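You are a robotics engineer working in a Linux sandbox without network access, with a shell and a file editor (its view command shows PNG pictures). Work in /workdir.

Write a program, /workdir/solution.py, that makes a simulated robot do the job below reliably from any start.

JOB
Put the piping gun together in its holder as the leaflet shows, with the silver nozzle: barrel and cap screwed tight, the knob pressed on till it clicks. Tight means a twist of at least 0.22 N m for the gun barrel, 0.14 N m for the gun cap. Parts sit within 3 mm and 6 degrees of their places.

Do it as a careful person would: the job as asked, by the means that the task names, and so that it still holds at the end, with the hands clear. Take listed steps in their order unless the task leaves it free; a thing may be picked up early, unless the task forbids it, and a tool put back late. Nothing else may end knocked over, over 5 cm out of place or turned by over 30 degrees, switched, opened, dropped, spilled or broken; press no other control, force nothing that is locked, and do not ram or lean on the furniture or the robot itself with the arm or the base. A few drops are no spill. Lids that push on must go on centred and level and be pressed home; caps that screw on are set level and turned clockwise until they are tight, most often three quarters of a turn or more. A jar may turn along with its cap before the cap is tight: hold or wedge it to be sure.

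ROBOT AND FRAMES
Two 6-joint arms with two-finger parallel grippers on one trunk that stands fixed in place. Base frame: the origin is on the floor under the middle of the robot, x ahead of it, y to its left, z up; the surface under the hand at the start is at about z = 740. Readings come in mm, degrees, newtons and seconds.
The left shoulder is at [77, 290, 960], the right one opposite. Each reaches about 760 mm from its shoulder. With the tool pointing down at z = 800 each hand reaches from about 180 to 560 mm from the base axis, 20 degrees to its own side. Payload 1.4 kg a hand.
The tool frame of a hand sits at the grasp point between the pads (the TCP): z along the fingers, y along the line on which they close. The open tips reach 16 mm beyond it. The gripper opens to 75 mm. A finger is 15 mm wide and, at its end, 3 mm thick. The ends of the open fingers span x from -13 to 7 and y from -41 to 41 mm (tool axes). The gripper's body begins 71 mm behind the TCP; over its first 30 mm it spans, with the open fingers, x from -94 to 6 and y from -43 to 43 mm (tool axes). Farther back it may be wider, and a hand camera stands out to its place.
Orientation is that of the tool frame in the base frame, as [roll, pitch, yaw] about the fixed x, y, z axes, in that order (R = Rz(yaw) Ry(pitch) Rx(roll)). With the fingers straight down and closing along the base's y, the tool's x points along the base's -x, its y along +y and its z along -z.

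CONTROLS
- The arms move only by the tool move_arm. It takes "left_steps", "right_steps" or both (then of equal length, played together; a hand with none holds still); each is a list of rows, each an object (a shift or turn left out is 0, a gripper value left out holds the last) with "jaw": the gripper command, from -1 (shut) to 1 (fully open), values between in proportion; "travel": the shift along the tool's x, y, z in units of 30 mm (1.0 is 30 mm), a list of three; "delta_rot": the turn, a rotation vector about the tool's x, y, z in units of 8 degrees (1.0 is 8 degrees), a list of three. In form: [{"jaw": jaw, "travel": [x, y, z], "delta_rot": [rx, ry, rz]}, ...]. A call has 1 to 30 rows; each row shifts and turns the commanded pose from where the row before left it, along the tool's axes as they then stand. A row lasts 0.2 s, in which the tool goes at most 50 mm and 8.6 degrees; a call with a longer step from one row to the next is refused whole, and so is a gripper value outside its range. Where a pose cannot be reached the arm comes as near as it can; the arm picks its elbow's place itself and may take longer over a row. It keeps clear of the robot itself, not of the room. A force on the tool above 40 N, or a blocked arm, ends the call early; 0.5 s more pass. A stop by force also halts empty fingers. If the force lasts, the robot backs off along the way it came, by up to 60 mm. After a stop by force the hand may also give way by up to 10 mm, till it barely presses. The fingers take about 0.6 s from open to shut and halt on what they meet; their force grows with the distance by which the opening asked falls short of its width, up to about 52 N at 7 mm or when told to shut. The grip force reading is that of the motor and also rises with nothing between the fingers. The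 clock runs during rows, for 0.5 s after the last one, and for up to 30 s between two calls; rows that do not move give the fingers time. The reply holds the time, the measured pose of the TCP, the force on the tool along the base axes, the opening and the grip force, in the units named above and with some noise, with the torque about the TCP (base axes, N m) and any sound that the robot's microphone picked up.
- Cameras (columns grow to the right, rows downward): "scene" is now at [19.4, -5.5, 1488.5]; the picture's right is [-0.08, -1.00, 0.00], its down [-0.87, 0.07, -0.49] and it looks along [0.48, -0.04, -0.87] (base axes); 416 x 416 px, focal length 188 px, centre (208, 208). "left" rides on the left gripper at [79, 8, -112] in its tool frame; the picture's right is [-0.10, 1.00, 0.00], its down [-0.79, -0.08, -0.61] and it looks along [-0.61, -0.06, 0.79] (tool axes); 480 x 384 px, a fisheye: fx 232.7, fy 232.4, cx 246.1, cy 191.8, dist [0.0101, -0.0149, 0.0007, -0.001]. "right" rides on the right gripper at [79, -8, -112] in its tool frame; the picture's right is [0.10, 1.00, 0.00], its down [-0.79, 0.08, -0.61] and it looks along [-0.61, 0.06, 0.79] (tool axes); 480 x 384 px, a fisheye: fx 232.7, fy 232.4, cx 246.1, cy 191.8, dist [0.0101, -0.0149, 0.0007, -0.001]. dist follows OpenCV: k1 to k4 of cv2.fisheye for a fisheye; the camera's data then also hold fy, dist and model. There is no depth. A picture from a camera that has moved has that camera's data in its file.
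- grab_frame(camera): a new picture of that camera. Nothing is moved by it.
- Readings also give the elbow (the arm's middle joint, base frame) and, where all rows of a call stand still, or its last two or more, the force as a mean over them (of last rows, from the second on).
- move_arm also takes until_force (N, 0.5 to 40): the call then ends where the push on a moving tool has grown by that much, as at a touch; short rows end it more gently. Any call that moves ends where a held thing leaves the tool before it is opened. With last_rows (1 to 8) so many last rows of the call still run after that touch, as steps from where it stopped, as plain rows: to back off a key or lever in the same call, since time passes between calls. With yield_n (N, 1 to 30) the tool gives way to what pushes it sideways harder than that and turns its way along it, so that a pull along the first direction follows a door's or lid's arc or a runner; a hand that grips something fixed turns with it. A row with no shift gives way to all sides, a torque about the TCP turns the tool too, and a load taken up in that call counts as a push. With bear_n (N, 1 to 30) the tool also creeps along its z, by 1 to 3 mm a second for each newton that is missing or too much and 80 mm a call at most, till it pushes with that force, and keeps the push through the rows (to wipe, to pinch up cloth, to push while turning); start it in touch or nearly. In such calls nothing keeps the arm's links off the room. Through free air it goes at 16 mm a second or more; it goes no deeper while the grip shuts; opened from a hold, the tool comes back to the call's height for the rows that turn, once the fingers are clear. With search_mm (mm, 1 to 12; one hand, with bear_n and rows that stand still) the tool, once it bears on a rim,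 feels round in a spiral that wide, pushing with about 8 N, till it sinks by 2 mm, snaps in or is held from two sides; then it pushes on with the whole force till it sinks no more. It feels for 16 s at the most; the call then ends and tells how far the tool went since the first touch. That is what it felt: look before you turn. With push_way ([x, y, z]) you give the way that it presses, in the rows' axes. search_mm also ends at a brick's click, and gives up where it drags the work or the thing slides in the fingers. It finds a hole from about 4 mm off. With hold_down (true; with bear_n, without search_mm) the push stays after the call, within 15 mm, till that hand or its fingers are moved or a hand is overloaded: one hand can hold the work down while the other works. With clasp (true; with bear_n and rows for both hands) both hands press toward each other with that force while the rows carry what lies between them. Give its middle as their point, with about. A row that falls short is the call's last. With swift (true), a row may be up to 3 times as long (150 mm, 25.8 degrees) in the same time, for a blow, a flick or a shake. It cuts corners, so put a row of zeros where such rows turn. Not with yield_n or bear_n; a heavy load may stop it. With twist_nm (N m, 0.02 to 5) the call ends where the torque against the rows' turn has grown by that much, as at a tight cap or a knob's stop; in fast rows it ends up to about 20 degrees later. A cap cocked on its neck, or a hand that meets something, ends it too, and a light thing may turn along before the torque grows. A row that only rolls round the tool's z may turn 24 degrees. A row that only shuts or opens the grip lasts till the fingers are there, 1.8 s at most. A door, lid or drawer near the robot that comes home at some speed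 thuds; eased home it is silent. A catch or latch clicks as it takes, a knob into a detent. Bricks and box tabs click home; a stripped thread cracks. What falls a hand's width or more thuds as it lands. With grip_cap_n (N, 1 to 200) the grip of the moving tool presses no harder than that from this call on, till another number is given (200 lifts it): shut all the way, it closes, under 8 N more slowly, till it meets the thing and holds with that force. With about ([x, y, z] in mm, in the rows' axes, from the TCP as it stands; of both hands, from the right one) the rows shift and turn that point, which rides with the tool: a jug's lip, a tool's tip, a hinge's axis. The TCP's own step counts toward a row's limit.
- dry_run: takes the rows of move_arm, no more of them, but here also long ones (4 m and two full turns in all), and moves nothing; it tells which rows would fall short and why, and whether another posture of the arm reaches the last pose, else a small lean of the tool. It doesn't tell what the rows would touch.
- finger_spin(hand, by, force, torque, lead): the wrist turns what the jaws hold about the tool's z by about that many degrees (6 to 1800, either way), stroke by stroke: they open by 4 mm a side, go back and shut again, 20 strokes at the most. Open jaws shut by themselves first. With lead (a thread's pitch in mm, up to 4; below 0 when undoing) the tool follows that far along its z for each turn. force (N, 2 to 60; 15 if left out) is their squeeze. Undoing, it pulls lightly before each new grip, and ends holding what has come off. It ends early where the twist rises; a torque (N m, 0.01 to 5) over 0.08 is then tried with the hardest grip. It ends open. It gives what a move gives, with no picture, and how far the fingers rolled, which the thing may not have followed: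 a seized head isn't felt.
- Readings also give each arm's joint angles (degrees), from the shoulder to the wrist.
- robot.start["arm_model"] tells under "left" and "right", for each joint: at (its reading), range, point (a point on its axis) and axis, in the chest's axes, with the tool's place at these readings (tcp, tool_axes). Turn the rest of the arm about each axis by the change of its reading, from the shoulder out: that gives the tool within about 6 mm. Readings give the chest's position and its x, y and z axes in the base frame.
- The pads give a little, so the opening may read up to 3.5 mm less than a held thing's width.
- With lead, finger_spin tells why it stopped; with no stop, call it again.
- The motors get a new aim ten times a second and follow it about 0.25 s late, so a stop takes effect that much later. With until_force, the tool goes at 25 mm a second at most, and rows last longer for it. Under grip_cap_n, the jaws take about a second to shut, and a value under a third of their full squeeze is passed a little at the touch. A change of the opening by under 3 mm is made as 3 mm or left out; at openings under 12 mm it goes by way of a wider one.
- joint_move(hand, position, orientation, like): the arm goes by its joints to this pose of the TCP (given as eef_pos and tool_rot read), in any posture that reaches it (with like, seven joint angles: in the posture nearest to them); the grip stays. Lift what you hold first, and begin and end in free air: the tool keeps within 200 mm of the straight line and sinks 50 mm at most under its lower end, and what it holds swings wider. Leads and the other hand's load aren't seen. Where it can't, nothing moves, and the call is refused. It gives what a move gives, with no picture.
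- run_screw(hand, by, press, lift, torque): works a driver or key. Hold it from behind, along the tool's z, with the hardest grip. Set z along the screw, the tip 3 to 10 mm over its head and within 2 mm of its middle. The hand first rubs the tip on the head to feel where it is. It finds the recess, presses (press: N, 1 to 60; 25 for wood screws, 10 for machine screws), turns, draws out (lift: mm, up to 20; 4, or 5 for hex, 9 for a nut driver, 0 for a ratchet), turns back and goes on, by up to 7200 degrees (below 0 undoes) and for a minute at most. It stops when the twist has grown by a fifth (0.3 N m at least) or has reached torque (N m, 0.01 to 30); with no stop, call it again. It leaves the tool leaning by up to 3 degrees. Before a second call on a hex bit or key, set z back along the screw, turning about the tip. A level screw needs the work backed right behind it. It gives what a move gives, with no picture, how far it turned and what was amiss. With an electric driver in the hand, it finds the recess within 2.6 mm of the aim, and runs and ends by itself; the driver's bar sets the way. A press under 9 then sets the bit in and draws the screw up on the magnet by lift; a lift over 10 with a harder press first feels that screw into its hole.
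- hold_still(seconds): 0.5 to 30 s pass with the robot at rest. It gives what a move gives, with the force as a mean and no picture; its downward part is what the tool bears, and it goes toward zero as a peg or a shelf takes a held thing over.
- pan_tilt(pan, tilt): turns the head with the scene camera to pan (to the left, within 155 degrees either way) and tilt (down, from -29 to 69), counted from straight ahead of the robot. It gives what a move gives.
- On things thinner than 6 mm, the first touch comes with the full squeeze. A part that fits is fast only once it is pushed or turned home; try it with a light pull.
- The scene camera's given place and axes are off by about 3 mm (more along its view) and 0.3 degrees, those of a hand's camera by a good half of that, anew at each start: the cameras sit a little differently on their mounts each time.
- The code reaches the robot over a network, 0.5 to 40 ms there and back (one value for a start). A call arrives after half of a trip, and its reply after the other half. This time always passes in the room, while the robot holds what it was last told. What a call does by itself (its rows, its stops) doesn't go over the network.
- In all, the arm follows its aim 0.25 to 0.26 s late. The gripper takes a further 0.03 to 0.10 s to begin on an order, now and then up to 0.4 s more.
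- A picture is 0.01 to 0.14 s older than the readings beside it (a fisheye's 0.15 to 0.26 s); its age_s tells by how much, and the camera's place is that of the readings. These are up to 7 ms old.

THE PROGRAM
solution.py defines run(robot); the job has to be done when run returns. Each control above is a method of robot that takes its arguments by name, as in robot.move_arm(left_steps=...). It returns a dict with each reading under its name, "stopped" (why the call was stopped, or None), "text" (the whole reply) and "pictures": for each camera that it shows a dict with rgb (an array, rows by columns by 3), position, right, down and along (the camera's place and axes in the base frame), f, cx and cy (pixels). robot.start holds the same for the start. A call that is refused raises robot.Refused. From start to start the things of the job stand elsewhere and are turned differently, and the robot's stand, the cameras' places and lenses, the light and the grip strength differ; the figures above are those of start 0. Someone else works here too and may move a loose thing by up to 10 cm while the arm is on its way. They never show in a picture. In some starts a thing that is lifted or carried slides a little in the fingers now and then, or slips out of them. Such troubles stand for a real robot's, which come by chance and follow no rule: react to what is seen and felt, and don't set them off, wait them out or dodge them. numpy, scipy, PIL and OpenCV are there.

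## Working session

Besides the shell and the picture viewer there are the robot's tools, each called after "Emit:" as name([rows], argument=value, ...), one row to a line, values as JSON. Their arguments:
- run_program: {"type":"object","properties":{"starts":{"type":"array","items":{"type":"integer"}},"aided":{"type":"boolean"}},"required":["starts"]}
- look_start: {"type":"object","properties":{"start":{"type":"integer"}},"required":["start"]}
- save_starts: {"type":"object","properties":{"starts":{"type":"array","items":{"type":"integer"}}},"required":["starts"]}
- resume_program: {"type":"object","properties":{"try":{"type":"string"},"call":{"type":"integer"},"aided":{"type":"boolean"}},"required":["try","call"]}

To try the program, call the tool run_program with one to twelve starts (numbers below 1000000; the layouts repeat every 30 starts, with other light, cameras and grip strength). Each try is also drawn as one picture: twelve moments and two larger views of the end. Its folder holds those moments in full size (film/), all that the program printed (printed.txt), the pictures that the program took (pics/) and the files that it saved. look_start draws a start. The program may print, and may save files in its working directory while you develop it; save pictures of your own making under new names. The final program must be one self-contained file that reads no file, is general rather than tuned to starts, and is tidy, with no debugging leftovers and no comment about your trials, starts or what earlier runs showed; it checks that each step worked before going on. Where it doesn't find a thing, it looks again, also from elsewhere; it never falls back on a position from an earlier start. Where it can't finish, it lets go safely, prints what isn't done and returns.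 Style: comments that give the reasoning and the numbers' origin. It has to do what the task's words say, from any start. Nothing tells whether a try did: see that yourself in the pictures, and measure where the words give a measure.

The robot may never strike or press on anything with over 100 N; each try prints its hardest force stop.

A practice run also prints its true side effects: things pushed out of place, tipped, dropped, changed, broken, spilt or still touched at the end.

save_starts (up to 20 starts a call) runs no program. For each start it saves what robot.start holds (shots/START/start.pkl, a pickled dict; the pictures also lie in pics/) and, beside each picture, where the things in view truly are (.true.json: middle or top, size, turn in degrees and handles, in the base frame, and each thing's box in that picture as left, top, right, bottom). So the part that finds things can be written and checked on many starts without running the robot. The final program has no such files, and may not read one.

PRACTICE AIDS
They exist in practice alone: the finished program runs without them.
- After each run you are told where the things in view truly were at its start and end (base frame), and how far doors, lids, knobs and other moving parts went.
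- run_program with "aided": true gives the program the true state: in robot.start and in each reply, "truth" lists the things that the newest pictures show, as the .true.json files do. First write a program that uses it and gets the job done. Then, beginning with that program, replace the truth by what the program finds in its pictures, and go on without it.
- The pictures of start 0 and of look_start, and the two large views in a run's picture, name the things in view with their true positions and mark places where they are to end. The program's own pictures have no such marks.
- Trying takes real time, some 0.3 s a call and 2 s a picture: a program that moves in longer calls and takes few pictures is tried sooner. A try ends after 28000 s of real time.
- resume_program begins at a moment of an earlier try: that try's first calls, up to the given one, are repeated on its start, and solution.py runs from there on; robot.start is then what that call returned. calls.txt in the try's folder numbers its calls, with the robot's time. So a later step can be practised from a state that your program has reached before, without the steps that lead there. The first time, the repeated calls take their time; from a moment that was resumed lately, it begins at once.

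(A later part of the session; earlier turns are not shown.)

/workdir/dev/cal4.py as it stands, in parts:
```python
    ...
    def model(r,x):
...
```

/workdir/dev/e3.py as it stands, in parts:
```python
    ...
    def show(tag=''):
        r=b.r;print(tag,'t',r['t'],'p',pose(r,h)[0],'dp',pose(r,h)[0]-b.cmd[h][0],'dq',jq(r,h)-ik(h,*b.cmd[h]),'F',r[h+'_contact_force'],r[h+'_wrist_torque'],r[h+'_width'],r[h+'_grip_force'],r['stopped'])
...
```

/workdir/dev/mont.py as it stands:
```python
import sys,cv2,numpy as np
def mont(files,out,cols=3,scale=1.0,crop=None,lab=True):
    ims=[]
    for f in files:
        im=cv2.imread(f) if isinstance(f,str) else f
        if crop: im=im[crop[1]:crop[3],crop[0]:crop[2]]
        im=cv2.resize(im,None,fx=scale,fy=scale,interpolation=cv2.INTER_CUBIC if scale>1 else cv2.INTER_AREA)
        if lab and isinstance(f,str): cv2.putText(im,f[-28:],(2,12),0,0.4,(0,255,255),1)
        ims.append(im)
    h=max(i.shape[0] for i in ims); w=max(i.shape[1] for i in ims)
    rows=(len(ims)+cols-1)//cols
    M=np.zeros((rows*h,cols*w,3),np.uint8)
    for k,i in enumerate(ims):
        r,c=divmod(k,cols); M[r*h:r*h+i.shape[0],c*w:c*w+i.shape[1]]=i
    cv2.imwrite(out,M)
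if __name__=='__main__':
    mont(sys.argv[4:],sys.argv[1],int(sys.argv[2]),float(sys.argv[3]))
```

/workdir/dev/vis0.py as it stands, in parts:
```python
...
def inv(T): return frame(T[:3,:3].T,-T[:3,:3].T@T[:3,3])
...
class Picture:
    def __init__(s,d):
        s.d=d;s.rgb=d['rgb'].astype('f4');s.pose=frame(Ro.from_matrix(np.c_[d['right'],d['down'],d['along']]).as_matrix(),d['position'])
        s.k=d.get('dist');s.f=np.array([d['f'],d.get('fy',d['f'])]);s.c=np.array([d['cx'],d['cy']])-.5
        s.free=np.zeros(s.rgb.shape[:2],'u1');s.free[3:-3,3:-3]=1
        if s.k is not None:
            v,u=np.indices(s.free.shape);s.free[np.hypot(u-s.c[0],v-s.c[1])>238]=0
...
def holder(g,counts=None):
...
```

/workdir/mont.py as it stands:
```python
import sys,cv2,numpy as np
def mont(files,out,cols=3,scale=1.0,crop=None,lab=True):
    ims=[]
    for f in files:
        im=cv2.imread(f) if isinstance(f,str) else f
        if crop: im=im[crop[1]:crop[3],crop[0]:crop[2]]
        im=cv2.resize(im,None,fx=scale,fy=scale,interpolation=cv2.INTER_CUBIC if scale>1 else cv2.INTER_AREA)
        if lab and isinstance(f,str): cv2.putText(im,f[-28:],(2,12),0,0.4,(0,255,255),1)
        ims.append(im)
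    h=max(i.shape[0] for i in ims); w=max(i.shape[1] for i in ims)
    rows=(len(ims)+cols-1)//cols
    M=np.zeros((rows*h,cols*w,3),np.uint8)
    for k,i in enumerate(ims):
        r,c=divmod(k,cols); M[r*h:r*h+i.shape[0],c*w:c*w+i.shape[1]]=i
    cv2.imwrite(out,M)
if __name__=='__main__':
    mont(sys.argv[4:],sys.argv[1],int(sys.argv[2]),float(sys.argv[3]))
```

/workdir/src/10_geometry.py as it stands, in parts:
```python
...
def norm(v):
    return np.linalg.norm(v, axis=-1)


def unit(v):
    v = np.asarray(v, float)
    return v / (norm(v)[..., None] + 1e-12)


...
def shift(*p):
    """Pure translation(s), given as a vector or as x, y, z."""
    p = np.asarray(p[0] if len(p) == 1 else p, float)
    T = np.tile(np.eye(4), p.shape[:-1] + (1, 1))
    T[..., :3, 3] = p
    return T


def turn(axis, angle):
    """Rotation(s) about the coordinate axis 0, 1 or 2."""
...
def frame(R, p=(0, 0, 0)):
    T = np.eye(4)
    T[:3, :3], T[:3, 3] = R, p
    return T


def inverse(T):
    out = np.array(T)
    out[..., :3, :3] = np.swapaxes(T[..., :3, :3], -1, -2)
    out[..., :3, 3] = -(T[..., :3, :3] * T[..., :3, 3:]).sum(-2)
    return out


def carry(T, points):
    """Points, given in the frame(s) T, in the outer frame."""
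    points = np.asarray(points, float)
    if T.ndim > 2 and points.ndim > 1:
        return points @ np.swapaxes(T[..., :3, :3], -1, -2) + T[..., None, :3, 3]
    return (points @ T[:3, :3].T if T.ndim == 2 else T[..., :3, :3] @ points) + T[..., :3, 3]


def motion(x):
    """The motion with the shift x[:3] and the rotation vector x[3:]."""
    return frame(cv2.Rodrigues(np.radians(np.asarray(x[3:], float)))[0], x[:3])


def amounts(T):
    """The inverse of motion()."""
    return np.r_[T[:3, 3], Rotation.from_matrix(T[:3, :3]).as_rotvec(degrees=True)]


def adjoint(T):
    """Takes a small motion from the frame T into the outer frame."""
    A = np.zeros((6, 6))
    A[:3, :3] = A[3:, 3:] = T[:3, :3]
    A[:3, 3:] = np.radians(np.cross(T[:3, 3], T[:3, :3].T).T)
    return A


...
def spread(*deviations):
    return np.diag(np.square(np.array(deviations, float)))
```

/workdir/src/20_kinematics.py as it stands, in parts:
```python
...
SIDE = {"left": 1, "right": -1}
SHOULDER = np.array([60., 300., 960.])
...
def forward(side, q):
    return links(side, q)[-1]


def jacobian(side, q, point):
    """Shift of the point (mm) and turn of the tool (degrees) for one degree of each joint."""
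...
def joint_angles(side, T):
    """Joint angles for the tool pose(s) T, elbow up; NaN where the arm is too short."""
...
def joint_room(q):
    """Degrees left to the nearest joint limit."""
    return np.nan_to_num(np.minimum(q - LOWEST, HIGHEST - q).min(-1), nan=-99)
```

View /workdir/v/a.png

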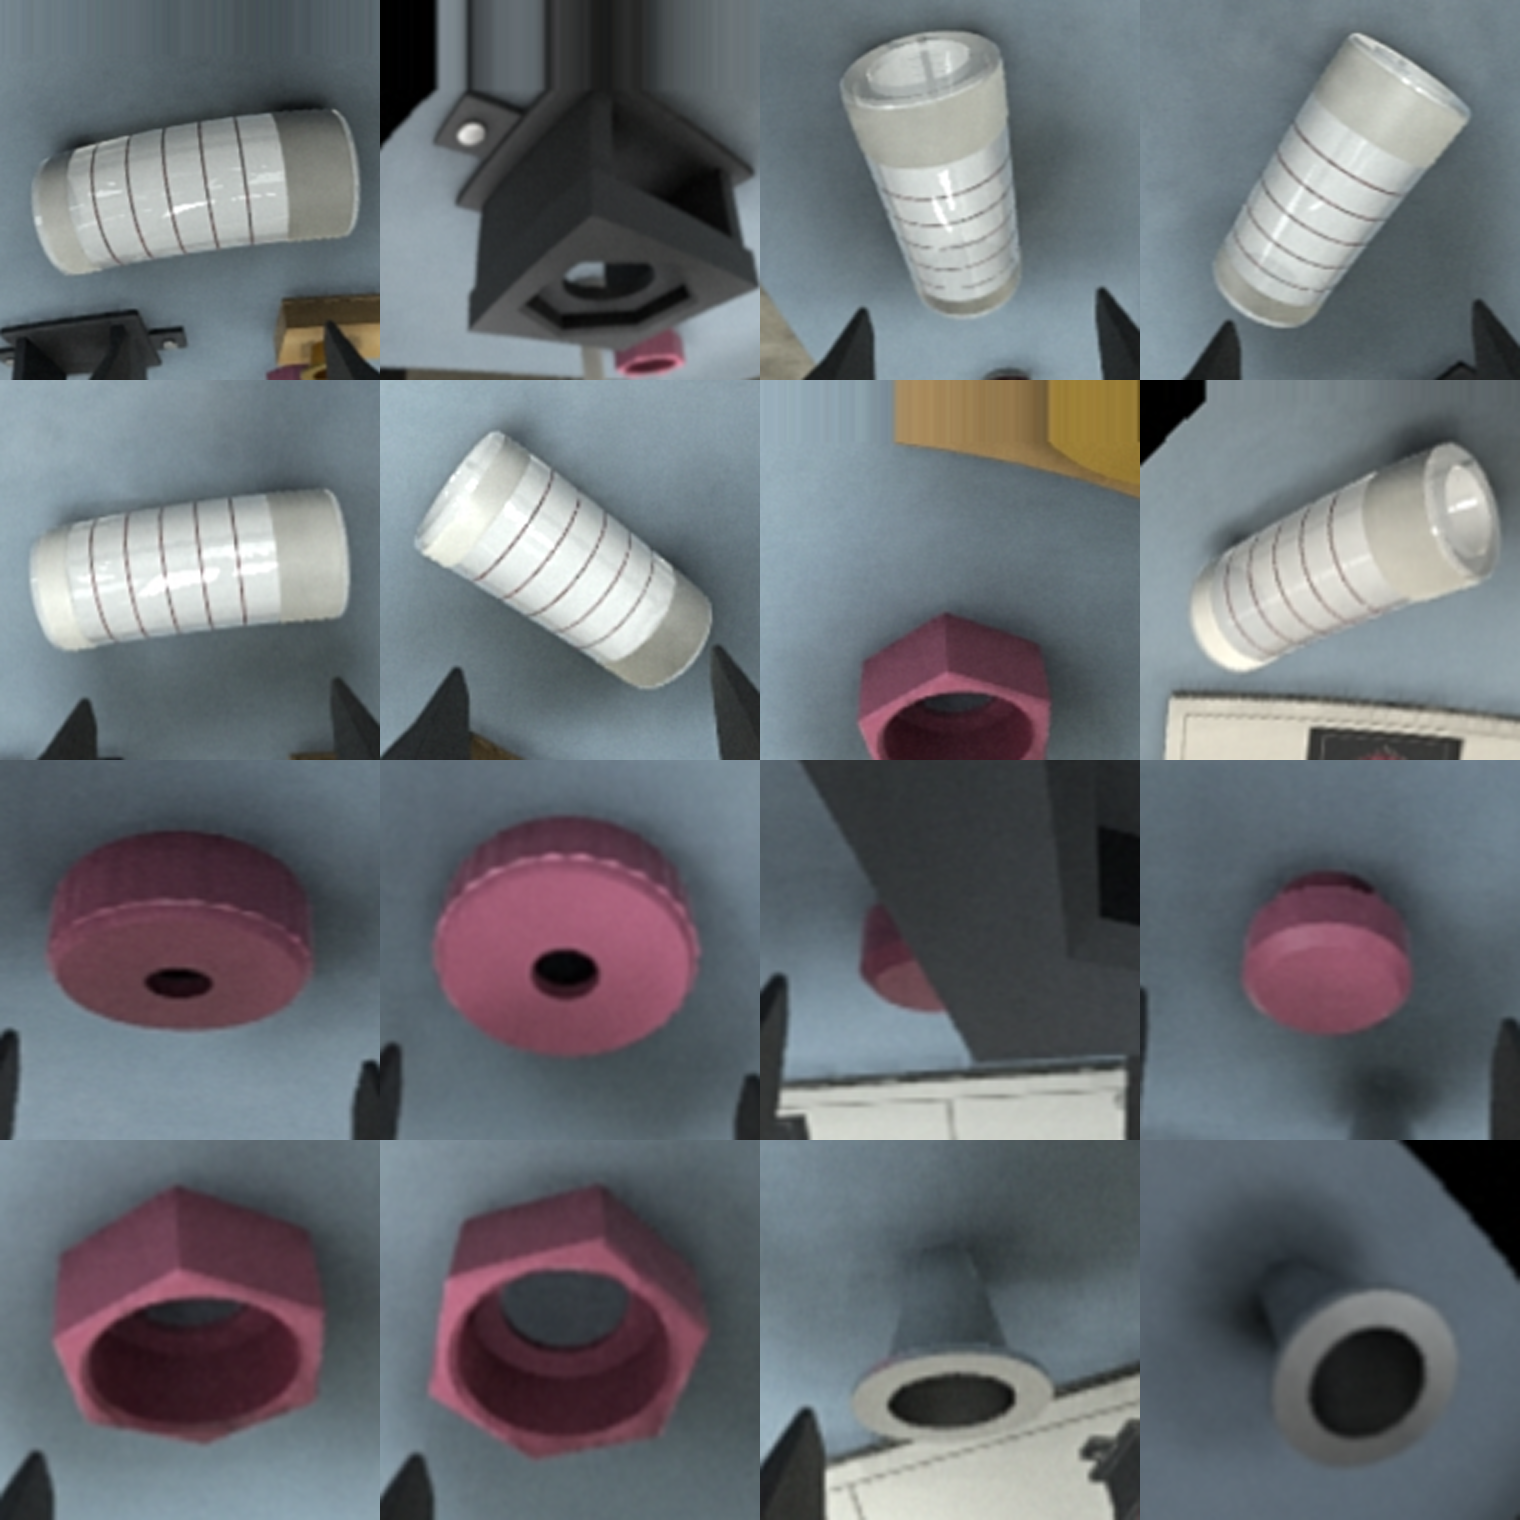

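```bash
cd /workdir
cat > src/30_shapes.py <<'E'


# ---------------------------------------------------------------- shapes of the things

class Shape:
    """What a camera sees of a thing (its edges), what it hides, and the room that it takes.

    lines: (from, to[, facing]); rings: (radius, z[, 1 or -1 if only its near or far half shows]);
    stripes: dark rings painted on the side; flanks: (r0, z0, r1, z1), outlines of a cone;
    inside: tells which points lie in the material; blocks: (centre, half size, is round).
    """

    def __init__(self, inside, blocks, lines=(), rings=(), stripes=(), flanks=(), pitch=1.5):
        self.inside, self.blocks, self.flanks, self.pitch = inside, blocks, flanks, pitch
        rows = []
        for a, b, *facing in lines:
            a, b = np.array(a, float), np.array(b, float)
            for t in self.stations(norm(b - a)):
                rows.append([*(a + t * (b - a)), *unit(b - a), *(facing or [(0, 0, 0)])[0], 0])
        for dark, group in enumerate((rings, stripes)):
            for r, z, *half in group:
                for a in np.linspace(0, 2 * np.pi, int(2 * np.pi * r / pitch), endpoint=False):
                    out = np.array([np.cos(a), np.sin(a), 0])
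                    rows.append([*(r * out + z * Z), *np.cross(Z, out), *out * sum(half), dark])
        self.rows = np.array(rows)

    def stations(self, length):
        return np.linspace(0, 1, max(2, int(length / self.pitch)) + 2)[1:-1]

    def edges(self, eye):
        """Points, directions and stripe marks of the edges that face the eye."""
        rows = [self.rows[((eye - self.rows[:, :3]) * self.rows[:, 6:9]).sum(1) >= 0]]
        for r0, z0, r1, z1 in self.flanks:
            c = (r0 + (r1 - r0) * (eye[2] - z0) / (z1 - z0)) / (np.hypot(*eye[:2]) + 1e-9)
            for sign in (-1, 1) if abs(c) < 1 else ():
                a = np.arctan2(eye[1], eye[0]) + sign * np.arccos(c)
                out = np.array([np.cos(a), np.sin(a), 0])
                low, high = r0 * out + z0 * Z, r1 * out + z1 * Z
                rows.append([[*(low + t * (high - low)), *unit(high - low), 0, 0, 0, 0]
                             for t in self.stations(z1 - z0)])
        rows = np.vstack(rows)
        return rows[:, :3], rows[:, 3:6], rows[:, 9] > 0


def turned(profile, blocks, trim=None, **edges):
    """A round part from its (r, z) section; blocks are (radius, z from, z to)."""
    # The section is drawn at 4 cells a mm and shrunk by 0.5 mm, so an edge does not hide itself.
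    grid = np.zeros((600, 140), np.uint8)
    cv2.fillPoly(grid, [np.round((np.array(profile) + [0, 2]) * 64).astype(np.int32)], 1, shift=4)
    grid = cv2.erode(grid, np.ones((5, 5), np.uint8), borderType=cv2.BORDER_REPLICATE) > 0

    def inside(P):
        i = np.clip((P[..., 2] * 4 + 8.5).astype(int), 0, 599)
        j = np.minimum((np.hypot(P[..., 0], P[..., 1]) * 4 + .5).astype(int), 139)
        return grid[i, j] & trim(P) if trim else grid[i, j]

    return Shape(inside, [((0, 0, (a + b) / 2), (r, r, (b - a) / 2), True) for r, a, b in blocks],
                 **edges)


def rectangle(x, y):
    return np.array([(x, y), (-x, y), (-x, -y), (x, -y)])


def hexagon(across):
    a = np.radians(np.arange(0, 360, 60))
    return across / np.sqrt(3) * np.c_[np.cos(a), np.sin(a)]


def across_flats(P):
    x, y = np.abs(P[..., 0]), np.abs(P[..., 1])
    return np.maximum(2 * y, np.sqrt(3) * x + y)


def loop(corners, z):
    return [((*a, z), (*b, z)) for a, b in zip(corners, np.roll(corners, 1, 0))]


def posts(corners, z0, z1):
    return [((*a, z0), (*a, z1)) for a in corners]


def holder_shape():
    """A foot plate with two ears, two walls, and a top plate with a six-sided pocket and a hole."""
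    def inside(P):
        x, y, z = np.abs(P[..., 0]), np.abs(P[..., 1]), P[..., 2]
        top = ((np.maximum(x, y) < 35.5) & (z > 43.4) & (z < 57.2) & (np.hypot(x, y) > 16.2)
               & ((z < 48.3) | (across_flats(P) > 51 + 2 * np.maximum(0, z - 55.1))))
        walls = (x < 33.2) & (y > 27.8) & (y < 34.2) & (z < 44)
        return top | walls | (z < 3.2) & ((x < 39.2) & (y < 44.2) | (x < 11.7) & (y < 66.5))

    lines = (loop(rectangle(36, 36), 57.7) + posts(rectangle(36, 36), 42.9, 57.7)
             + loop(hexagon(53.9), 57.7) + loop(hexagon(50), 55.6)
             + posts(rectangle(33.7, 34.7), 3.7, 42.9) + posts(rectangle(33.7, 27.3), 3.7, 42.9))
    for s in (-1, 1):
        lines.append(((36 * s, -36, 42.9), (36 * s, 36, 42.9)))
        # Of a thin plate's two edges only the one that borders on the table is sharp.
        for a, b, out, thick in (((39.8 * s, -44.8), (39.8 * s, 44.8), s * X, 3.7),
                                 ((12.2, 44.8 * s), (39.8, 44.8 * s), s * Y, 3.7),
                                 ((-12.2, 44.8 * s), (-39.8, 44.8 * s), s * Y, 3.7),
                                 ((-12.2, 67 * s), (12.2, 67 * s), s * Y, 3),
                                 ((12.2, 44.8 * s), (12.2, 67 * s), X, 3),
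                                 ((-12.2, 44.8 * s), (-12.2, 67 * s), -X, 3)):
            lines += [((*a, 0), (*b, 0), out), ((*a, thick), (*b, thick), -out)]
    return Shape(inside, [((0, 0, 29), (36, 36, 28.7), False), ((0, 0, 3), (40, 67, 4), False)],
                 lines, rings=[(15.7, 48.7), (15.7, 42.9)], pitch=2)


# Sizes in mm, from edge fits to the hand cameras' pictures. A part's z runs up its axis from its
# lower end, as it sits in the finished gun.
SHAPES = {
    "holder": holder_shape(),
    "collar": turned(
        [(15, 0), (30, 0), (30, 22), (20.6, 22), (20.6, 4), (15, 4)], [(27, 0, 22)],
        trim=lambda P: across_flats(P) < 48,
        lines=loop(hexagon(49), 0) + loop(hexagon(49), 22) + posts(hexagon(49), 0, 22),
        rings=[(20.9, 22, 1), (20.5, 21.4, -1), (15, 4, 1), (15, 0, -1)]),
    "nozzle": turned(
        [(4.6, 0), (6.1, 0), (14.2, 31.1), (19.5, 31.1), (19.5, 32.8), (12.3, 32.8)],
        [(8, 0, 10), (11, 10, 20), (14, 20, 31), (19.5, 31, 33)],
        rings=[(19.5, 32.8), (19.5, 31.1, 1), (12.3, 32.8)], flanks=[(6.1, 0, 14.2, 31.1)]),
    "barrel": turned(
        [(0, 0), (20.1, 0), (20.1, 89.5), (0, 89.5)], [(20, 0, 90)],
        rings=[(19.3, 0, -1), (19.3, 89.5, -1), (20.1, 1.8, 1), (20.1, 19.8), (20.1, 77.5),
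               (20.1, 87.3, 1), (13, 0), (18.9, 89.5)],
        stripes=[(20.1, z) for z in (30, 40, 50, 60, 70)], flanks=[(20.1, 1.8, 20.1, 87.3)]),
    "plunger": turned(
        [(0, 0), (17, 0), (17, 10.7), (6, 10.7), (6, 133.5), (0, 133.5)],
        [(17, 0, 11), (6, 11, 135)],
        rings=[(17, 0), (17, 10.7), (17, 4.7), (17, 8.2), (4.7, 133.5, -1)],
        flanks=[(17, 0, 17, 10.7), (6, 10.7, 6, 133)]),
    "cap": turned(
        [(21, 0), (25.9, 0), (25.9, 16), (23.9, 17.3), (6.5, 17.3), (6.5, 15), (21, 15)],
        [(26, 0, 18)],
        rings=[(25.9, 0), (23.9, 17.3, -1), (6.5, 17.3)], flanks=[(25.9, 0, 25.9, 16)]),
    "sleeve": turned(
        [(6.5, 0), (11.3, 0), (11.3, 21.6), (7, 21.6), (6.5, 20.8)], [(11.5, 0, 22)],
        rings=[(11.3, 0), (11.3, 21.6), (7, 21.6, 1), (6.5, 20.8, -1)],
        flanks=[(11.3, 0, 11.3, 21.6)], pitch=1),
    "knob": turned(
        [(0, 0), (12.3, 0), (12.3, 9.2), (16.9, 9.2), (16.9, 19.1), (14, 22.2), (0, 22.2)],
        [(12.5, 0, 9), (17, 9, 23)],
        rings=[(12.3, 0), (16.9, 9.2), (16.9, 19.1), (14, 22.2)],
        flanks=[(16.9, 9.2, 16.9, 19.1), (12.3, 0, 12.3, 9.2)], pitch=1),
}
E
cat > src/40_camera.py <<'E'


# ---------------------------------------------------------------- pictures

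# Corners of one finger in the tool's frame, y counted outward from its pad.
FINGER = np.array([(7, 0, 16), (7, 3, 16), (-2, 0, 16), (-2, 3, 16), (7, 7, -15), (7, 24, -54),
                   (7, 24, -70), (7, 0, -70), (-62, 0, -64), (-62, 24, -64), (-19, 0, -3)], float)
SIGHT_STEPS = np.cumsum(np.linspace(1, 3.5, 60))     # mm along a line of sight, to test what hides


def camera_pose(data):
    axes = np.c_[data["right"], data["down"], data["along"]]
    return frame(Rotation.from_matrix(axes).as_matrix(), data["position"])


@dataclass
class Fit:
    pose: np.ndarray
    information: np.ndarray      # of a small motion in the thing's own frame
    score: float                 # share of the expected edges that were found, 0 to 1


class Picture:
    def __init__(self, data):
        self.rgb = data["rgb"].astype(np.float32)
        self.pose = camera_pose(data)
        self.dist = data.get("dist")
        self.focal = np.array([data["f"], data.get("fy", data["f"])])
        self.centre = np.array([data["cx"], data["cy"]]) - .5    # counted from pixel centres
        self.usable = np.zeros(self.rgb.shape[:2], np.uint8)
        self.usable[3:-3, 3:-3] = 1
        if self.dist is not None:                                # a fisheye's corners are black
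            v, u = np.indices(self.usable.shape)
            self.usable[np.hypot(u - self.centre[0], v - self.centre[1]) > 238] = 0

    def bent(self, angle):
        return np.polyval([*self.dist[::-1], 1], angle * angle)

    def pixels(self, points):
        P = carry(inverse(self.pose), points)
        if self.dist is None:
            return P[..., :2] / np.maximum(P[..., 2:], 1e-6) * self.focal + self.centre
        r = np.hypot(P[..., 0], P[..., 1]) + 1e-9
        angle = np.arctan2(r, P[..., 2])
        return P[..., :2] * (angle * self.bent(angle) / r)[..., None] * self.focal + self.centre

    def rays(self, uv):
        m = (np.asarray(uv, float) - self.centre) / self.focal
        if self.dist is None:
            ahead = np.ones_like(m[..., :1])
        else:
            angle = d = norm(m)[..., None] + 1e-9
            for _ in range(5):
                angle = d / self.bent(angle)
            m, ahead = m / d * np.sin(angle), np.cos(angle)
        return unit(np.concatenate([m, ahead], -1)) @ self.pose[:3, :3].T

    def on_level(self, uv, z):
        """The points at the height z that these pixels show."""
        d, eye = self.rays(uv), self.pose[:3, 3]
        return eye + d * ((z - eye[2]) / np.minimum(d[..., 2], -1e-3))[..., None]

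    def colours(self, uv):
        return cv2.remap(self.rgb, uv.astype(np.float32), None, cv2.INTER_CUBIC,
                         borderMode=cv2.BORDER_REPLICATE)

    @staticmethod
    def lookup(image, uv):
        i = np.clip(np.round(uv).astype(int), 0, np.array(image.shape[1::-1]) - 1)
        return image[i[..., 1], i[..., 0]]

    def hide_fingers(self, tool, width):
        hand = np.zeros_like(self.usable)
        hand[262:] = 1                                           # the gripper's body
        for side in (-1, 1):
            P = (FINGER + Y * width / 2) * [1, side, 1]
            P = np.vstack([(P[:, None] * t + P * (1 - t)).reshape(-1, 3) for t in (.25, .5)])
            outline = cv2.convexHull(np.round(self.pixels(carry(tool, P))).astype(np.int32))
            cv2.fillConvexPoly(hand, outline, 1)
        self.usable[cv2.dilate(hand, np.ones((7, 7), np.uint8)) > 0] = 0

    def in_sight(self, name, pose, others):
        """The edges of a thing that neither it, the fingers nor the others (name: pose) hide."""
        shape, eye = SHAPES[name], carry(inverse(pose), self.pose[:3, 3])
        P, D, stripe = shape.edges(eye)
        keep = np.flatnonzero(self.lookup(self.usable, self.pixels(carry(pose, P))))
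        sight = P[keep, None] + unit(eye - P[keep])[:, None] * SIGHT_STEPS[:, None]
        hidden = shape.inside(sight).any(1)
        for other, place in others.items():
            if other != name and norm(place[:3, 3] - pose[:3, 3]) < 260:
                hidden |= SHAPES[other].inside(carry(inverse(place) @ pose, sight)).any(1)
        keep = keep[~hidden]
        return P[keep], D[keep], stripe[keep]

    def traced(self, pose, P, D):
        """Pixels, directions and normals of edges in the picture."""
        uv = self.pixels(carry(pose, P))
        along = unit(self.pixels(carry(pose, P + .2 * D)) - uv)
        return uv, along, along[..., ::-1] * [1, -1]

    @cached_property
    def grain(self):
        """Each pixel's edge direction as a tensor, faded out under 3 grey levels a pixel (noise)."""
        smooth = cv2.GaussianBlur(self.rgb, (0, 0), 1.2)
        gx, gy = cv2.Sobel(smooth, -1, 1, 0) / 8, cv2.Sobel(smooth, -1, 0, 1) / 8
        G = np.dstack([(gx * gx).mean(-1), (gx * gy).mean(-1), (gy * gy).mean(-1)])
        return G * (self.usable / (G[..., 0] + G[..., 2] + 9))[..., None]

    def best_of(self, name, poses, others):
        """(Merit, pose) of the one among like poses whose edges lie best along the picture's."""
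        middle = poses[len(poses) // 2]
        P, D, stripe = self.in_sight(name, middle, others)
        P, D = P[~stripe], D[~stripe]
        if len(P) < 12:
            return -1, middle
        P, D = P[::len(P) // 120 + 1], D[::len(P) // 120 + 1]
        nx, ny = self.traced(middle, P, D)[2].T
        # Less 0.35 of the edge strength, so that clutter of all directions scores next to nothing.
        merit = (self.lookup(self.grain, self.pixels(carry(poses, P)))
                 * np.c_[nx * nx - .35, 2 * nx * ny, ny * ny - .35]).sum(-1).mean(-1)
        return merit.max(), poses[merit.argmax()]

    def nearest_edges(self, uv, along, normal, stripe, reach):
        """Offset along its normal, and weight, of the edge (or dark line) next to each point."""
        s = np.arange(-reach - 2, reach + 2.01, .5)
        across = uv[:, None] + normal[:, None] * s[:, None]
        c = sum(self.colours(across + k * along[:, None]) for k in (-1, 0, 1)) / 3
        step = np.sqrt(np.square(c[:, 4:-2] - c[:, 2:-4]).mean(-1))
        valley = ((c[:, 6:] + c[:, :-6]) / 2 - c[:, 3:-3]).mean(-1)
        strength, s = np.where(stripe[:, None], valley, step), s[4:-4]
        a, b, c = strength[:, :-2], strength[:, 1:-1], strength[:, 2:]
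        merit = ((b >= a) & (b > c)) * np.sqrt(np.maximum(b, 0)) * np.exp(-(s / reach) ** 2)
        at = np.arange(len(uv)), merit.argmax(1)
        a, b, c = a[at], b[at], c[at]
        weight = np.clip((b - 3) / 10, 0, 1) * (merit[at] > 0)
        peak = s[at[1]] + .25 * (a - c) / np.minimum(a - 2 * b + c, -1e-6)
        return np.where(weight > 0, peak, 0), weight

    def fit(self, name, guess, doubt, others, start=None, reaches=(6, 4, 3, 2, 2, 1.5)):
        """Moves a thing's edges onto the picture's; doubt is the covariance of the guess."""
        pose, prior = guess if start is None else start, np.linalg.inv(doubt)
        nudges = np.array([motion(x) for x in np.eye(6) * .02])
        for reach in reaches:
            P, D, stripe = self.in_sight(name, pose, others)
            if len(P) < 12:
                return Fit(guess, np.zeros((6, 6)), 0.)
            uv, along, normal = self.traced(pose, P, D)
            offset, weight = self.nearest_edges(uv, along, normal, stripe, reach)
            J = ((self.pixels(carry(pose @ nudges, P)) - uv) * normal).sum(-1).T / .02
            pull, x = prior @ amounts(inverse(guess) @ pose), np.zeros(6)
            for scale in reach * np.array([1, .6, .4, .3]):      # stray edges count less and less
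                w = weight / (1 + ((offset - J @ x) / scale) ** 2) ** 2
                information = J.T * w @ J
                x = np.linalg.solve(information + prior, J.T @ (w * offset) - pull)
            pose = pose @ motion(x)
        return Fit(pose, information, float(np.mean(weight * (np.abs(offset - J @ x) < .8))))
E
sed -i '1,3c from dataclasses import dataclass\nfrom functools import cached_property\n\nimport cv2\nimport numpy as np\nfrom scipy.spatial.transform import Rotation' src/10_geometry.py
cat > dev/show.py <<'E'
def draw(pic,items,others={},scale=3,box=None,gamma=.75):
    im=(255*(np.clip(pic.rgb[...,::-1],0,255)/255)**gamma).astype('u1');im=cv2.resize(im,None,fx=scale,fy=scale,interpolation=cv2.INTER_CUBIC);U=[np.zeros((0,2))]
    for (name,T),col in zip(items,[(0,255,0),(0,255,255),(255,0,0),(0,0,255)]*5):
        P=pic.in_sight(name,T,others)[0];uv=(pic.pixels(carry(T,P))+.5)*scale-.5;U.append(uv)
        for u in uv:cv2.circle(im,tuple(np.round(u*16).astype(int)),10,col,-1,cv2.LINE_AA,4)
    if box:
        U=np.vstack(U);c=((U.min(0)+U.max(0))/2 if len(U) else np.array([240,100])*scale).astype(int);b=int(box*scale);im=cv2.copyMakeBorder(im,b,b,b,b,0);im=im[c[1]+b//2:c[1]+b//2+b,c[0]+b//2:c[0]+b//2+b]
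    return im
E
cat src/[1-4]0*.py dev/show.py > dev/lib.py
cat > /tmp/a.py <<'E'
import sys,pickle,time;sys.path.insert(0,'dev')
import vis0,lib
from lib import *
from mont import mont
ALL=pickle.load(open('dev/ALL.pkl','rb'));out=[]
for v in ALL:
    t=v['T']['gun barrel'];c=np.array(t['centre']);pic=lib.Picture(v['pic'].d);pic.usable=v['pic'].free;pic.pose=v['Tc'];d=norm(c-v['Tc'][:3,3])
    if d>260:continue
    F=[];t0=time.time()
    for a in(0,180):
        W=shift(c)@turn(2,t['yaw']+a)@turn(1,90)@shift(0,0,-45)
        if len(pic.in_sight('barrel',W,{'holder':v['H']})[0])<200:break
        F.append(pic.fit('barrel',W,spread(.6,2,2,1,.3,.2),{'holder':v['H']}))
    else:
        print(int(d),[round(f.score,2) for f in F],round(time.time()-t0,2));f=max(F,key=lambda f:f.score);out.append((d,draw(pic,[('barrel',f.pose)],box=170)))
out.sort(key=lambda a:a[0]);mont([o[1] for o in out[:6]],'v/a.png',3)
E
python /tmp/a.py
```

```text
244 [0.84, 0.78] 0.12
257 [0.81, 0.77] 0.11
239 [0.8, 0.63] 0.13
161 [0.04, 0.04] 0.08
153 [0.74, 0.74] 0.12
154 [0.79, 0.77] 0.11
127 [0.83, 0.81] 0.09
147 [0.76, 0.69] 0.12
159 [0.76, 0.69] 0.12
229 [0.87, 0.89] 0.1
252 [0.73, 0.58] 0.12
175 [0.06, 0.08] 0.08
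211 [0.8, 0.63] 0.07
228 [0.82, 0.74] 0.12
232 [0.76, 0.6] 0.07
246 [0.74, 0.62] 0.11
252 [0.8, 0.68] 0.1
250 [0.74, 0.65] 0.13
258 [0.79, 0.71] 0.11
141 [0.07, 0.03] 0.07
242 [0.58, 0.41] 0.07
255 [0.87, 0.75] 0.11
235 [0.85, 0.73] 0.12
210 [0.83, 0.71] 0.12
250 [0.7, 0.63] 0.12
245 [0.75, 0.63] 0.12
252 [0.79, 0.7] 0.11
250 [0.72, 0.64] 0.1
252 [0.76, 0.68] 0.09
233 [0.87, 0.76] 0.08
238 [0.66, 0.6] 0.09
240 [0.88, 0.76] 0.09
218 [0.88, 0.73] 0.05
229 [0.8, 0.67] 0.1
```

View /workdir/v/a.png

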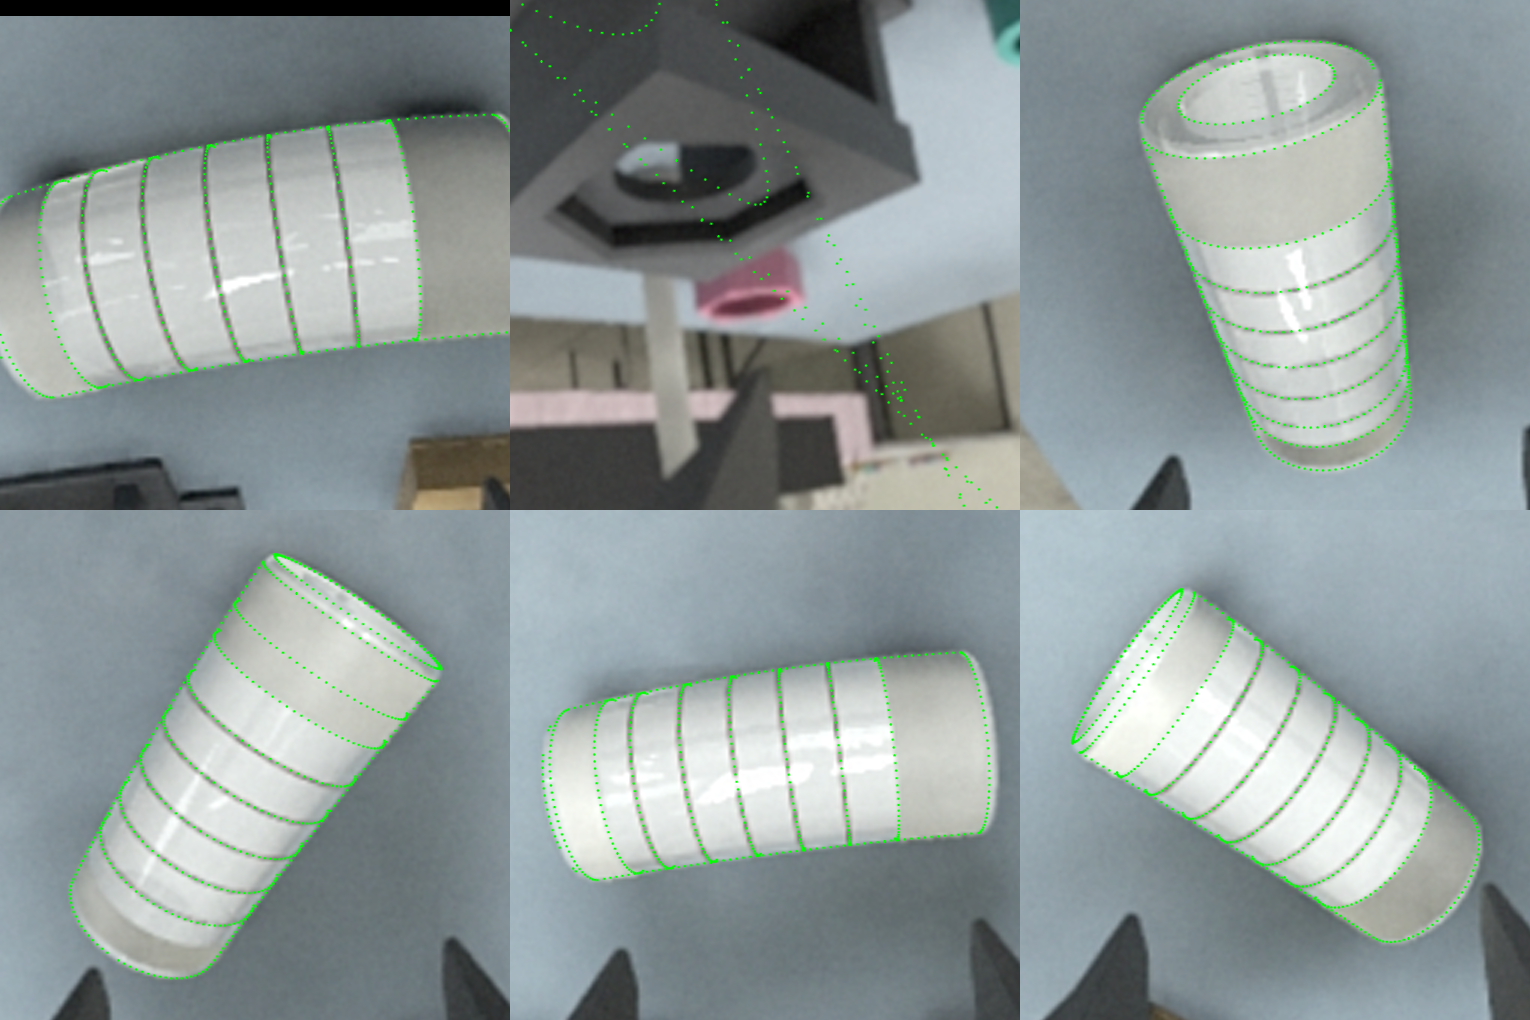

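```bash
cd /workdir
python - <<'E'
import re
s=open('src/40_camera.py').read()
s=s.replace("""        return np.polyval([*self.dist[::-1], 1], angle * angle)
""","""        # Beyond the lens's field (1.4 rad) the polynomial would fold back into the picture.
        return np.polyval([*self.dist[::-1], 1], np.minimum(angle, 1.4) ** 2)
""")
s=s.replace("valley = ((c[:, 6:] + c[:, :-6]) / 2 - c[:, 3:-3]).mean(-1)","valley = np.minimum(c[:, 6:], c[:, :-6]).mean(-1) - c[:, 3:-3].mean(-1)")
s+='''
    def barrel_reversed(self, pose, others):
        """Tells the barrel's ends apart: it has a line 20 mm from its top, none 20 from its foot."""
        found = []
        for end in (pose, pose @ END_FOR_END):
            P, D, stripe = self.in_sight("barrel", end, others)
            last = stripe & (P[:, 2] > 65)
            if last.sum() < 8:
                return None
            weight = self.nearest_edges(*self.traced(end, P[last], D[last]), stripe[last], 1.5)[1]
            found.append(weight.mean())
        return found[1] > found[0] if abs(found[1] - found[0]) > .2 else None
'''
s=s.replace("def camera_pose","END_FOR_END = shift(0, 0, 90) @ turn(1, 180)         # turns the barrel round where it lies\n\n\ndef camera_pose",1).replace("hides\n\n\nEND_FOR","hides\nEND_FOR")
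open('src/40_camera.py','w').write(s)
E
cat > src/50_arm.py <<'E'


# ---------------------------------------------------------------- one arm

# By joint. STIFFNESS (N m a degree) is the slope of torque over lag in a push; LAG (degrees) is what
# a joint trails its aim by for friction and play; a gap under FINE moves the tool by under 0.25 mm.
STIFFNESS = np.radians([80, 80, 80, 10, 10, 10])
LAG = np.array([.25, .42, .3, .25, .28, .25])
FINE = np.array([.03, .035, .04, .06, .08, .15])
# What the motors do not see: give under the hand's weight (degrees a mm of lever), and gear play.
SAG = np.array([0, .11, 0, .44, .6, 0]) / 100
PLAY = np.array([.13, .03, .02, 0, .05, .06])
PINCH = np.array([1., 0., 9.])       # middle of the pads' bearing area, in the tool's frame


class Trouble(Exception):
    """A step did not work."""


class Calibration:
    """Where the hand truly is for given joint angles: a Kalman filter fed with views of the holder.

    Its state: the joints' zero errors, their errors that change from posture to posture, the
    shoulder's misplacement and the hand camera's.
    """
    DRIFT = np.array([.05, .04, .04, .08, .08, .06])

    def __init__(self, side, mount):
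        self.side, self.mount, self.shoulder = side, mount, shift(SHOULDER * [1, side, 1])
        self.state = np.zeros(24)
        self.state[[1, 16]] = .5, -.8          # the arm's root leans under its weight
        self.doubt = spread(.5, .5, .5, 3, 1, 4, *self.DRIFT, 12, 8, 4, .4, .5, .3,
                            1.5, 1.5, 1.5, .15, .15, .15)

    def allow_for(self, holder, doubt):
        """All is measured from the holder, so an error in its place is one more of the shoulder."""
        A = adjoint(inverse(self.shoulder) @ holder)
        self.doubt[12:18, 12:18] += A @ doubt @ A.T

    def age(self, travel):
        keep = np.ones(24)
        keep[6:12] = np.exp(-travel / 12)      # 12 degrees on, the posture counts as a new one
        self.state *= keep
        self.doubt *= np.outer(keep, keep)
        self.doubt[6:12, 6:12] += spread(*self.DRIFT) * (1 - keep[6] ** 2)

    def root(self):
        return self.shoulder @ motion(self.state[12:18]) @ inverse(self.shoulder)

    def errors(self, q):
        weight = carry(forward(self.side, q), (-40, 0, -90))     # the hand's centre of mass
        levers = -np.degrees(jacobian(self.side, q, weight)[..., 2, :])
        return self.state[:6] + self.state[6:12] + SAG * levers

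    def links(self, q):
        root = self.root()
        return [root @ F for F in links(self.side, q + self.errors(q))]

    def tool(self, q):
        return self.links(q)[-1]

    def angles(self, tool):
        q = joint_angles(self.side, inverse(self.root()) @ tool)
        return q - self.errors(q - self.state[:6])

    def lens(self):
        return self.mount @ motion(self.state[18:])

    def camera(self, q):
        """The camera's pose, and how it shifts and turns, in its own axes, with the state."""
        q = q + self.errors(q)
        T = forward(self.side, q) @ self.lens()
        J = np.kron(np.eye(2), T[:3, :3].T) @ jacobian(self.side, q, T[:3, 3])
        return self.root() @ T, np.hstack([J, J, adjoint(inverse(T) @ self.shoulder), np.eye(6)])

    def camera_doubt(self, q):
        J = self.camera(q)[1]
        return J @ self.doubt @ J.T + spread(.15, .15, .15, .03, .03, .03)

    def learn(self, q, camera, information):
        noise = np.linalg.inv(information + 1e-4 * np.eye(6)) + spread(.15, .15, .15, .03, .03, .03)
        before = self.state.copy()
        for _ in range(3):
            T, J = self.camera(q)
            gain = self.doubt @ J.T @ np.linalg.inv(J @ self.doubt @ J.T + noise)
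            self.state = before + gain @ (amounts(inverse(T) @ camera) + J @ (self.state - before))
        self.doubt -= gain @ J @ self.doubt


class Arm:
    def __init__(self, robot, name):
        self.robot, self.name, self.side = robot, name, SIDE[name]
        self.reply = robot.start
        self.motors = joint_angles(self.side, self.read_pose())
        self.q, self.aim = self.motors.copy(), self.motors.copy()
        self.aim_known = False
        self.model = Calibration(self.side, inverse(self.read_pose())
                                 @ camera_pose(robot.start["pictures"][name]))
        self.holds, self.held = None, None     # the part in the fingers, its pose in the tool's frame

    def reading(self, what):
        return self.reply[f"{self.name}_{what}"]

    def read_pose(self):
        R = Rotation.from_euler("xyz", self.reading("tool_rot"), degrees=True).as_matrix()
        return frame(R, self.reading("eef_pos"))

    def take_in(self, pose):
        """The pose is read finer than the joints are, so the angles are worked out from it."""
        self.motors = joint_angles(self.side, pose)
        q = np.clip(self.q, self.motors - PLAY, self.motors + PLAY)
        self.model.age(np.abs(q - self.q).max())
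        self.q = q

    @property
    def tool(self):
        return self.model.tool(self.q)

    @property
    def width(self):
        return self.reading("width")

    @property
    def load(self):
        """The pose of the held part."""
        return self.tool @ self.held

    def play(self, aims, width=None, **options):
        """Sends joint aims as rows. Rows count from the last aim, so that is kept track of."""
        for first in range(0, len(aims), 30):
            T = forward(self.side, np.vstack([self.aim, aims[first:first + 30]]))
            steps = [amounts(step) for step in inverse(T[:-1]) @ T[1:]]
            rows = [{"travel": list(x[:3] / 30), "delta_rot": list(x[3:] / 8)} for x in steps]
            if width is not None:
                for row, w in zip(rows, np.broadcast_to(width, len(aims))[first:]):
                    row["jaw"] = float(np.clip(w / 37.5 - 1, -1, 1))
            self.reply = self.robot.move_arm(**{f"{self.name}_steps": rows}, **options)
            self.take_in(self.read_pose())
            self.aim = np.array(aims[first:first + 30][-1])
            if self.reply["stopped"]:
                self.aim, self.aim_known = self.motors.copy(), False
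                raise Trouble(self.reply["stopped"])

    def anchor(self):
        """In free air: sets the aim outright, at the start and after a stop has shifted it."""
        if not self.aim_known:
            self.aim = self.motors.copy()
            self.reply = self.robot.joint_move(
                hand=self.name, position=self.reading("eef_pos"),
                orientation=self.reading("tool_rot"), like=self.reading("joint angles"))
            self.take_in(self.read_pose())
            self.aim_known = True

    def glide(self, stops, speed=40, width=None):
        """Goes through joint postures, easing in and out of each; speed in mm (and 1/5 degree) a row."""
        aims, here, lag = [], self.q, self.aim - self.q
        for stop in stops:
            T = forward(self.side, np.linspace(here, stop, 9))
            steps = np.array([amounts(step) for step in inverse(T[:-1]) @ T[1:]])
            size = 8 * max(norm(steps[:, :3]).max(), 5.5 * norm(steps[:, 3:]).max())
            count = int(np.ceil(size / speed * np.pi / 2 + 1e-6))
            lag = np.where(np.abs(stop - here) > FINE, LAG * np.sign(stop - here), lag)
            first = aims[-1] if aims else self.aim
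            aims += [first + (stop + lag - first) * (1 - np.cos(np.pi * k / count)) / 2
                     for k in range(1, count + 1)]
            here = stop
        self.play(aims + aims[-1:], width)

    def slide(self, tool, speed=20, width=None):
        """Goes straight to a pose near by."""
        here = self.tool
        x = amounts(inverse(here) @ tool)
        count = int(np.ceil(max(norm(x[:3]), 5.5 * norm(x[3:]), 1) / speed * np.pi / 2))
        ease = (1 - np.cos(np.linspace(0, np.pi, count + 1))) / 2
        self.follow(np.array([here @ motion(x * s) for s in ease[1:]]), width)

    def follow(self, tools, width=None, extra=0):
        """One row for each pose, each joint led by its lag."""
        path = self.model.angles(tools)
        if joint_room(path).min() < -1:
            raise Trouble("the way is out of the arm's reach")
        aims, here, lag = [], self.q, np.clip(self.aim - self.q, -LAG, LAG)
        for q in path:
            lag = np.clip(lag + 4 * (q - here), -LAG, LAG)
            aims.append(q + lag + extra)
            here = q
        self.play(aims + aims[-1:], None if width is None else
                  np.r_[np.broadcast_to(width, len(aims)), np.ravel(width)[-1]])

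    def miss(self, tool, point):
        """By how much a point of the tool falls short of where that pose would have it."""
        return carry(tool, point) - carry(self.tool, point)

    def nudge(self, tool):
        """One correction toward a pose. A joint that stuck keeps its lag and gets the gap on top."""
        want = self.model.angles(tool)
        if joint_room(want) < -1:
            raise Trouble("the pose is out of the arm's reach")
        way = np.sign(want - self.q)
        lag = way * np.clip(way * (self.aim - self.q), .7 * LAG, 4 * LAG)
        aim = np.where(np.abs(want - self.q) > FINE, want + lag, self.aim)
        self.play([(self.aim + aim) / 2, aim])

    def settle(self, tool, point=PINCH, within=.5, height=1.5, tries=7):
        for _ in range(tries):
            miss = self.miss(tool, point)
            if norm(miss[:2]) < within and abs(miss[2]) < height:
                break
            self.nudge(tool)
        return norm(self.miss(tool, point))

    def give(self, force, point, torque=(0, 0, 0)):
        """The joint offsets with which the soft arm exerts a force (N) and a torque (N m)."""
        J = jacobian(self.side, self.q, carry(forward(self.side, self.q), point))
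        return (np.degrees(J[:3].T @ force) / 1000 + J[3:].T @ torque) / STIFFNESS

    def effort(self, point):
        """The force and the torque about a point of the tool that the joints' offsets exert."""
        J = jacobian(self.side, self.q, carry(forward(self.side, self.q), point))
        J[:3] = np.degrees(J[:3]) / 1000
        return np.linalg.solve(J.T, STIFFNESS * (self.aim - self.motors))

    def set_fingers(self, width, **options):
        self.play([self.aim] * 3, width, **options)

    def look(self):
        picture = Picture(self.robot.grab_frame(camera=self.name)["pictures"][self.name])
        self.take_in(picture.pose @ inverse(self.model.mount))
        picture.pose = self.model.camera(self.q)[0]
        picture.hide_fingers(picture.pose @ inverse(self.model.mount), self.width)
        return picture
E
cat src/[1-5]0*.py dev/show.py > dev/lib.py
cat > /tmp/a.py <<'E'
import sys,pickle,time;sys.path.insert(0,'dev')
import vis0,lib
from lib import *
ALL=pickle.load(open('dev/ALL.pkl','rb'));out=[]
for v in ALL:
    t=v['T']['gun barrel'];c=np.array(t['centre']);pic=lib.Picture(v['pic'].d);pic.usable=v['pic'].free;pic.pose=v['Tc'];d=norm(c-v['Tc'][:3,3])
    if d>260:continue
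    F=[];t0=time.time()
    for a in(0,180):
        W=shift(c)@turn(2,t['yaw']+a)@turn(1,90)@shift(0,0,-45)
        if len(pic.in_sight('barrel',W,{'holder':v['H']})[0])<200:break
        F.append(pic.fit('barrel',W,spread(.6,2,2,1,.3,.2),{'holder':v['H']}))
    else:
        print(int(d),[round(f.score,2) for f in F],[pic.barrel_reversed(f.pose,{'holder':v['H']}) for f in F],end=' | ')
E
python /tmp/a.py | sed 's/np.//g'
```

```text
244 [0.82, 0.73] [False_, True_] | 257 [0.8, 0.75] [False_, True_] | 239 [0.78, 0.62] [False_, True_] | 153 [0.71, 0.69] [False_, True_] | 154 [0.77, 0.71] [False_, True_] | 127 [0.8, 0.73] [False_, True_] | 147 [0.75, 0.66] [False_, True_] | 159 [0.74, 0.62] [False_, True_] | 229 [0.86, 0.87] [None, None] | 252 [0.71, 0.57] [False_, True_] | 211 [0.75, 0.58] [False_, True_] | 228 [0.79, 0.7] [False_, True_] | 232 [0.72, 0.57] [None, None] | 246 [0.7, 0.58] [False_, True_] | 252 [0.76, 0.63] [False_, True_] | 250 [0.72, 0.61] [False_, True_] | 258 [0.75, 0.66] [False_, True_] | 242 [0.54, 0.37] [None, None] | 255 [0.8, 0.67] [False_, True_] | 235 [0.81, 0.66] [False_, True_] | 210 [0.82, 0.66] [False_, True_] | 250 [0.65, 0.6] [False_, True_] | 245 [0.69, 0.56] [False_, True_] | 252 [0.76, 0.63] [False_, True_] | 250 [0.68, 0.59] [False_, True_] | 252 [0.72, 0.6] [False_, True_] | 233 [0.84, 0.68] [False_, True_] | 238 [0.63, 0.55] [None, None] | 240 [0.82, 0.68] [False_, True_] | 218 [0.85, 0.69] [None, None] | 229 [0.75, 0.62] [False_, True_] | 
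```

```bash
cd /workdir
cat > exp/e5.py <<'E'
import pickle
def run(robot):
    for h in SIDE:
        a=Arm(robot,h);a.anchor();a.glide([np.array([-50,0,100,70,90,0.])])
    r=robot.pan_tilt(pan=0,tilt=56)
    r=robot.grab_frame(camera='scene')
    pickle.dump((r['pictures']['scene'],r.get('truth')),open('scene.pkl','wb'))
E
cat src/[1-5]0*.py exp/e5.py > solution.py
```

```text
(no output)
```

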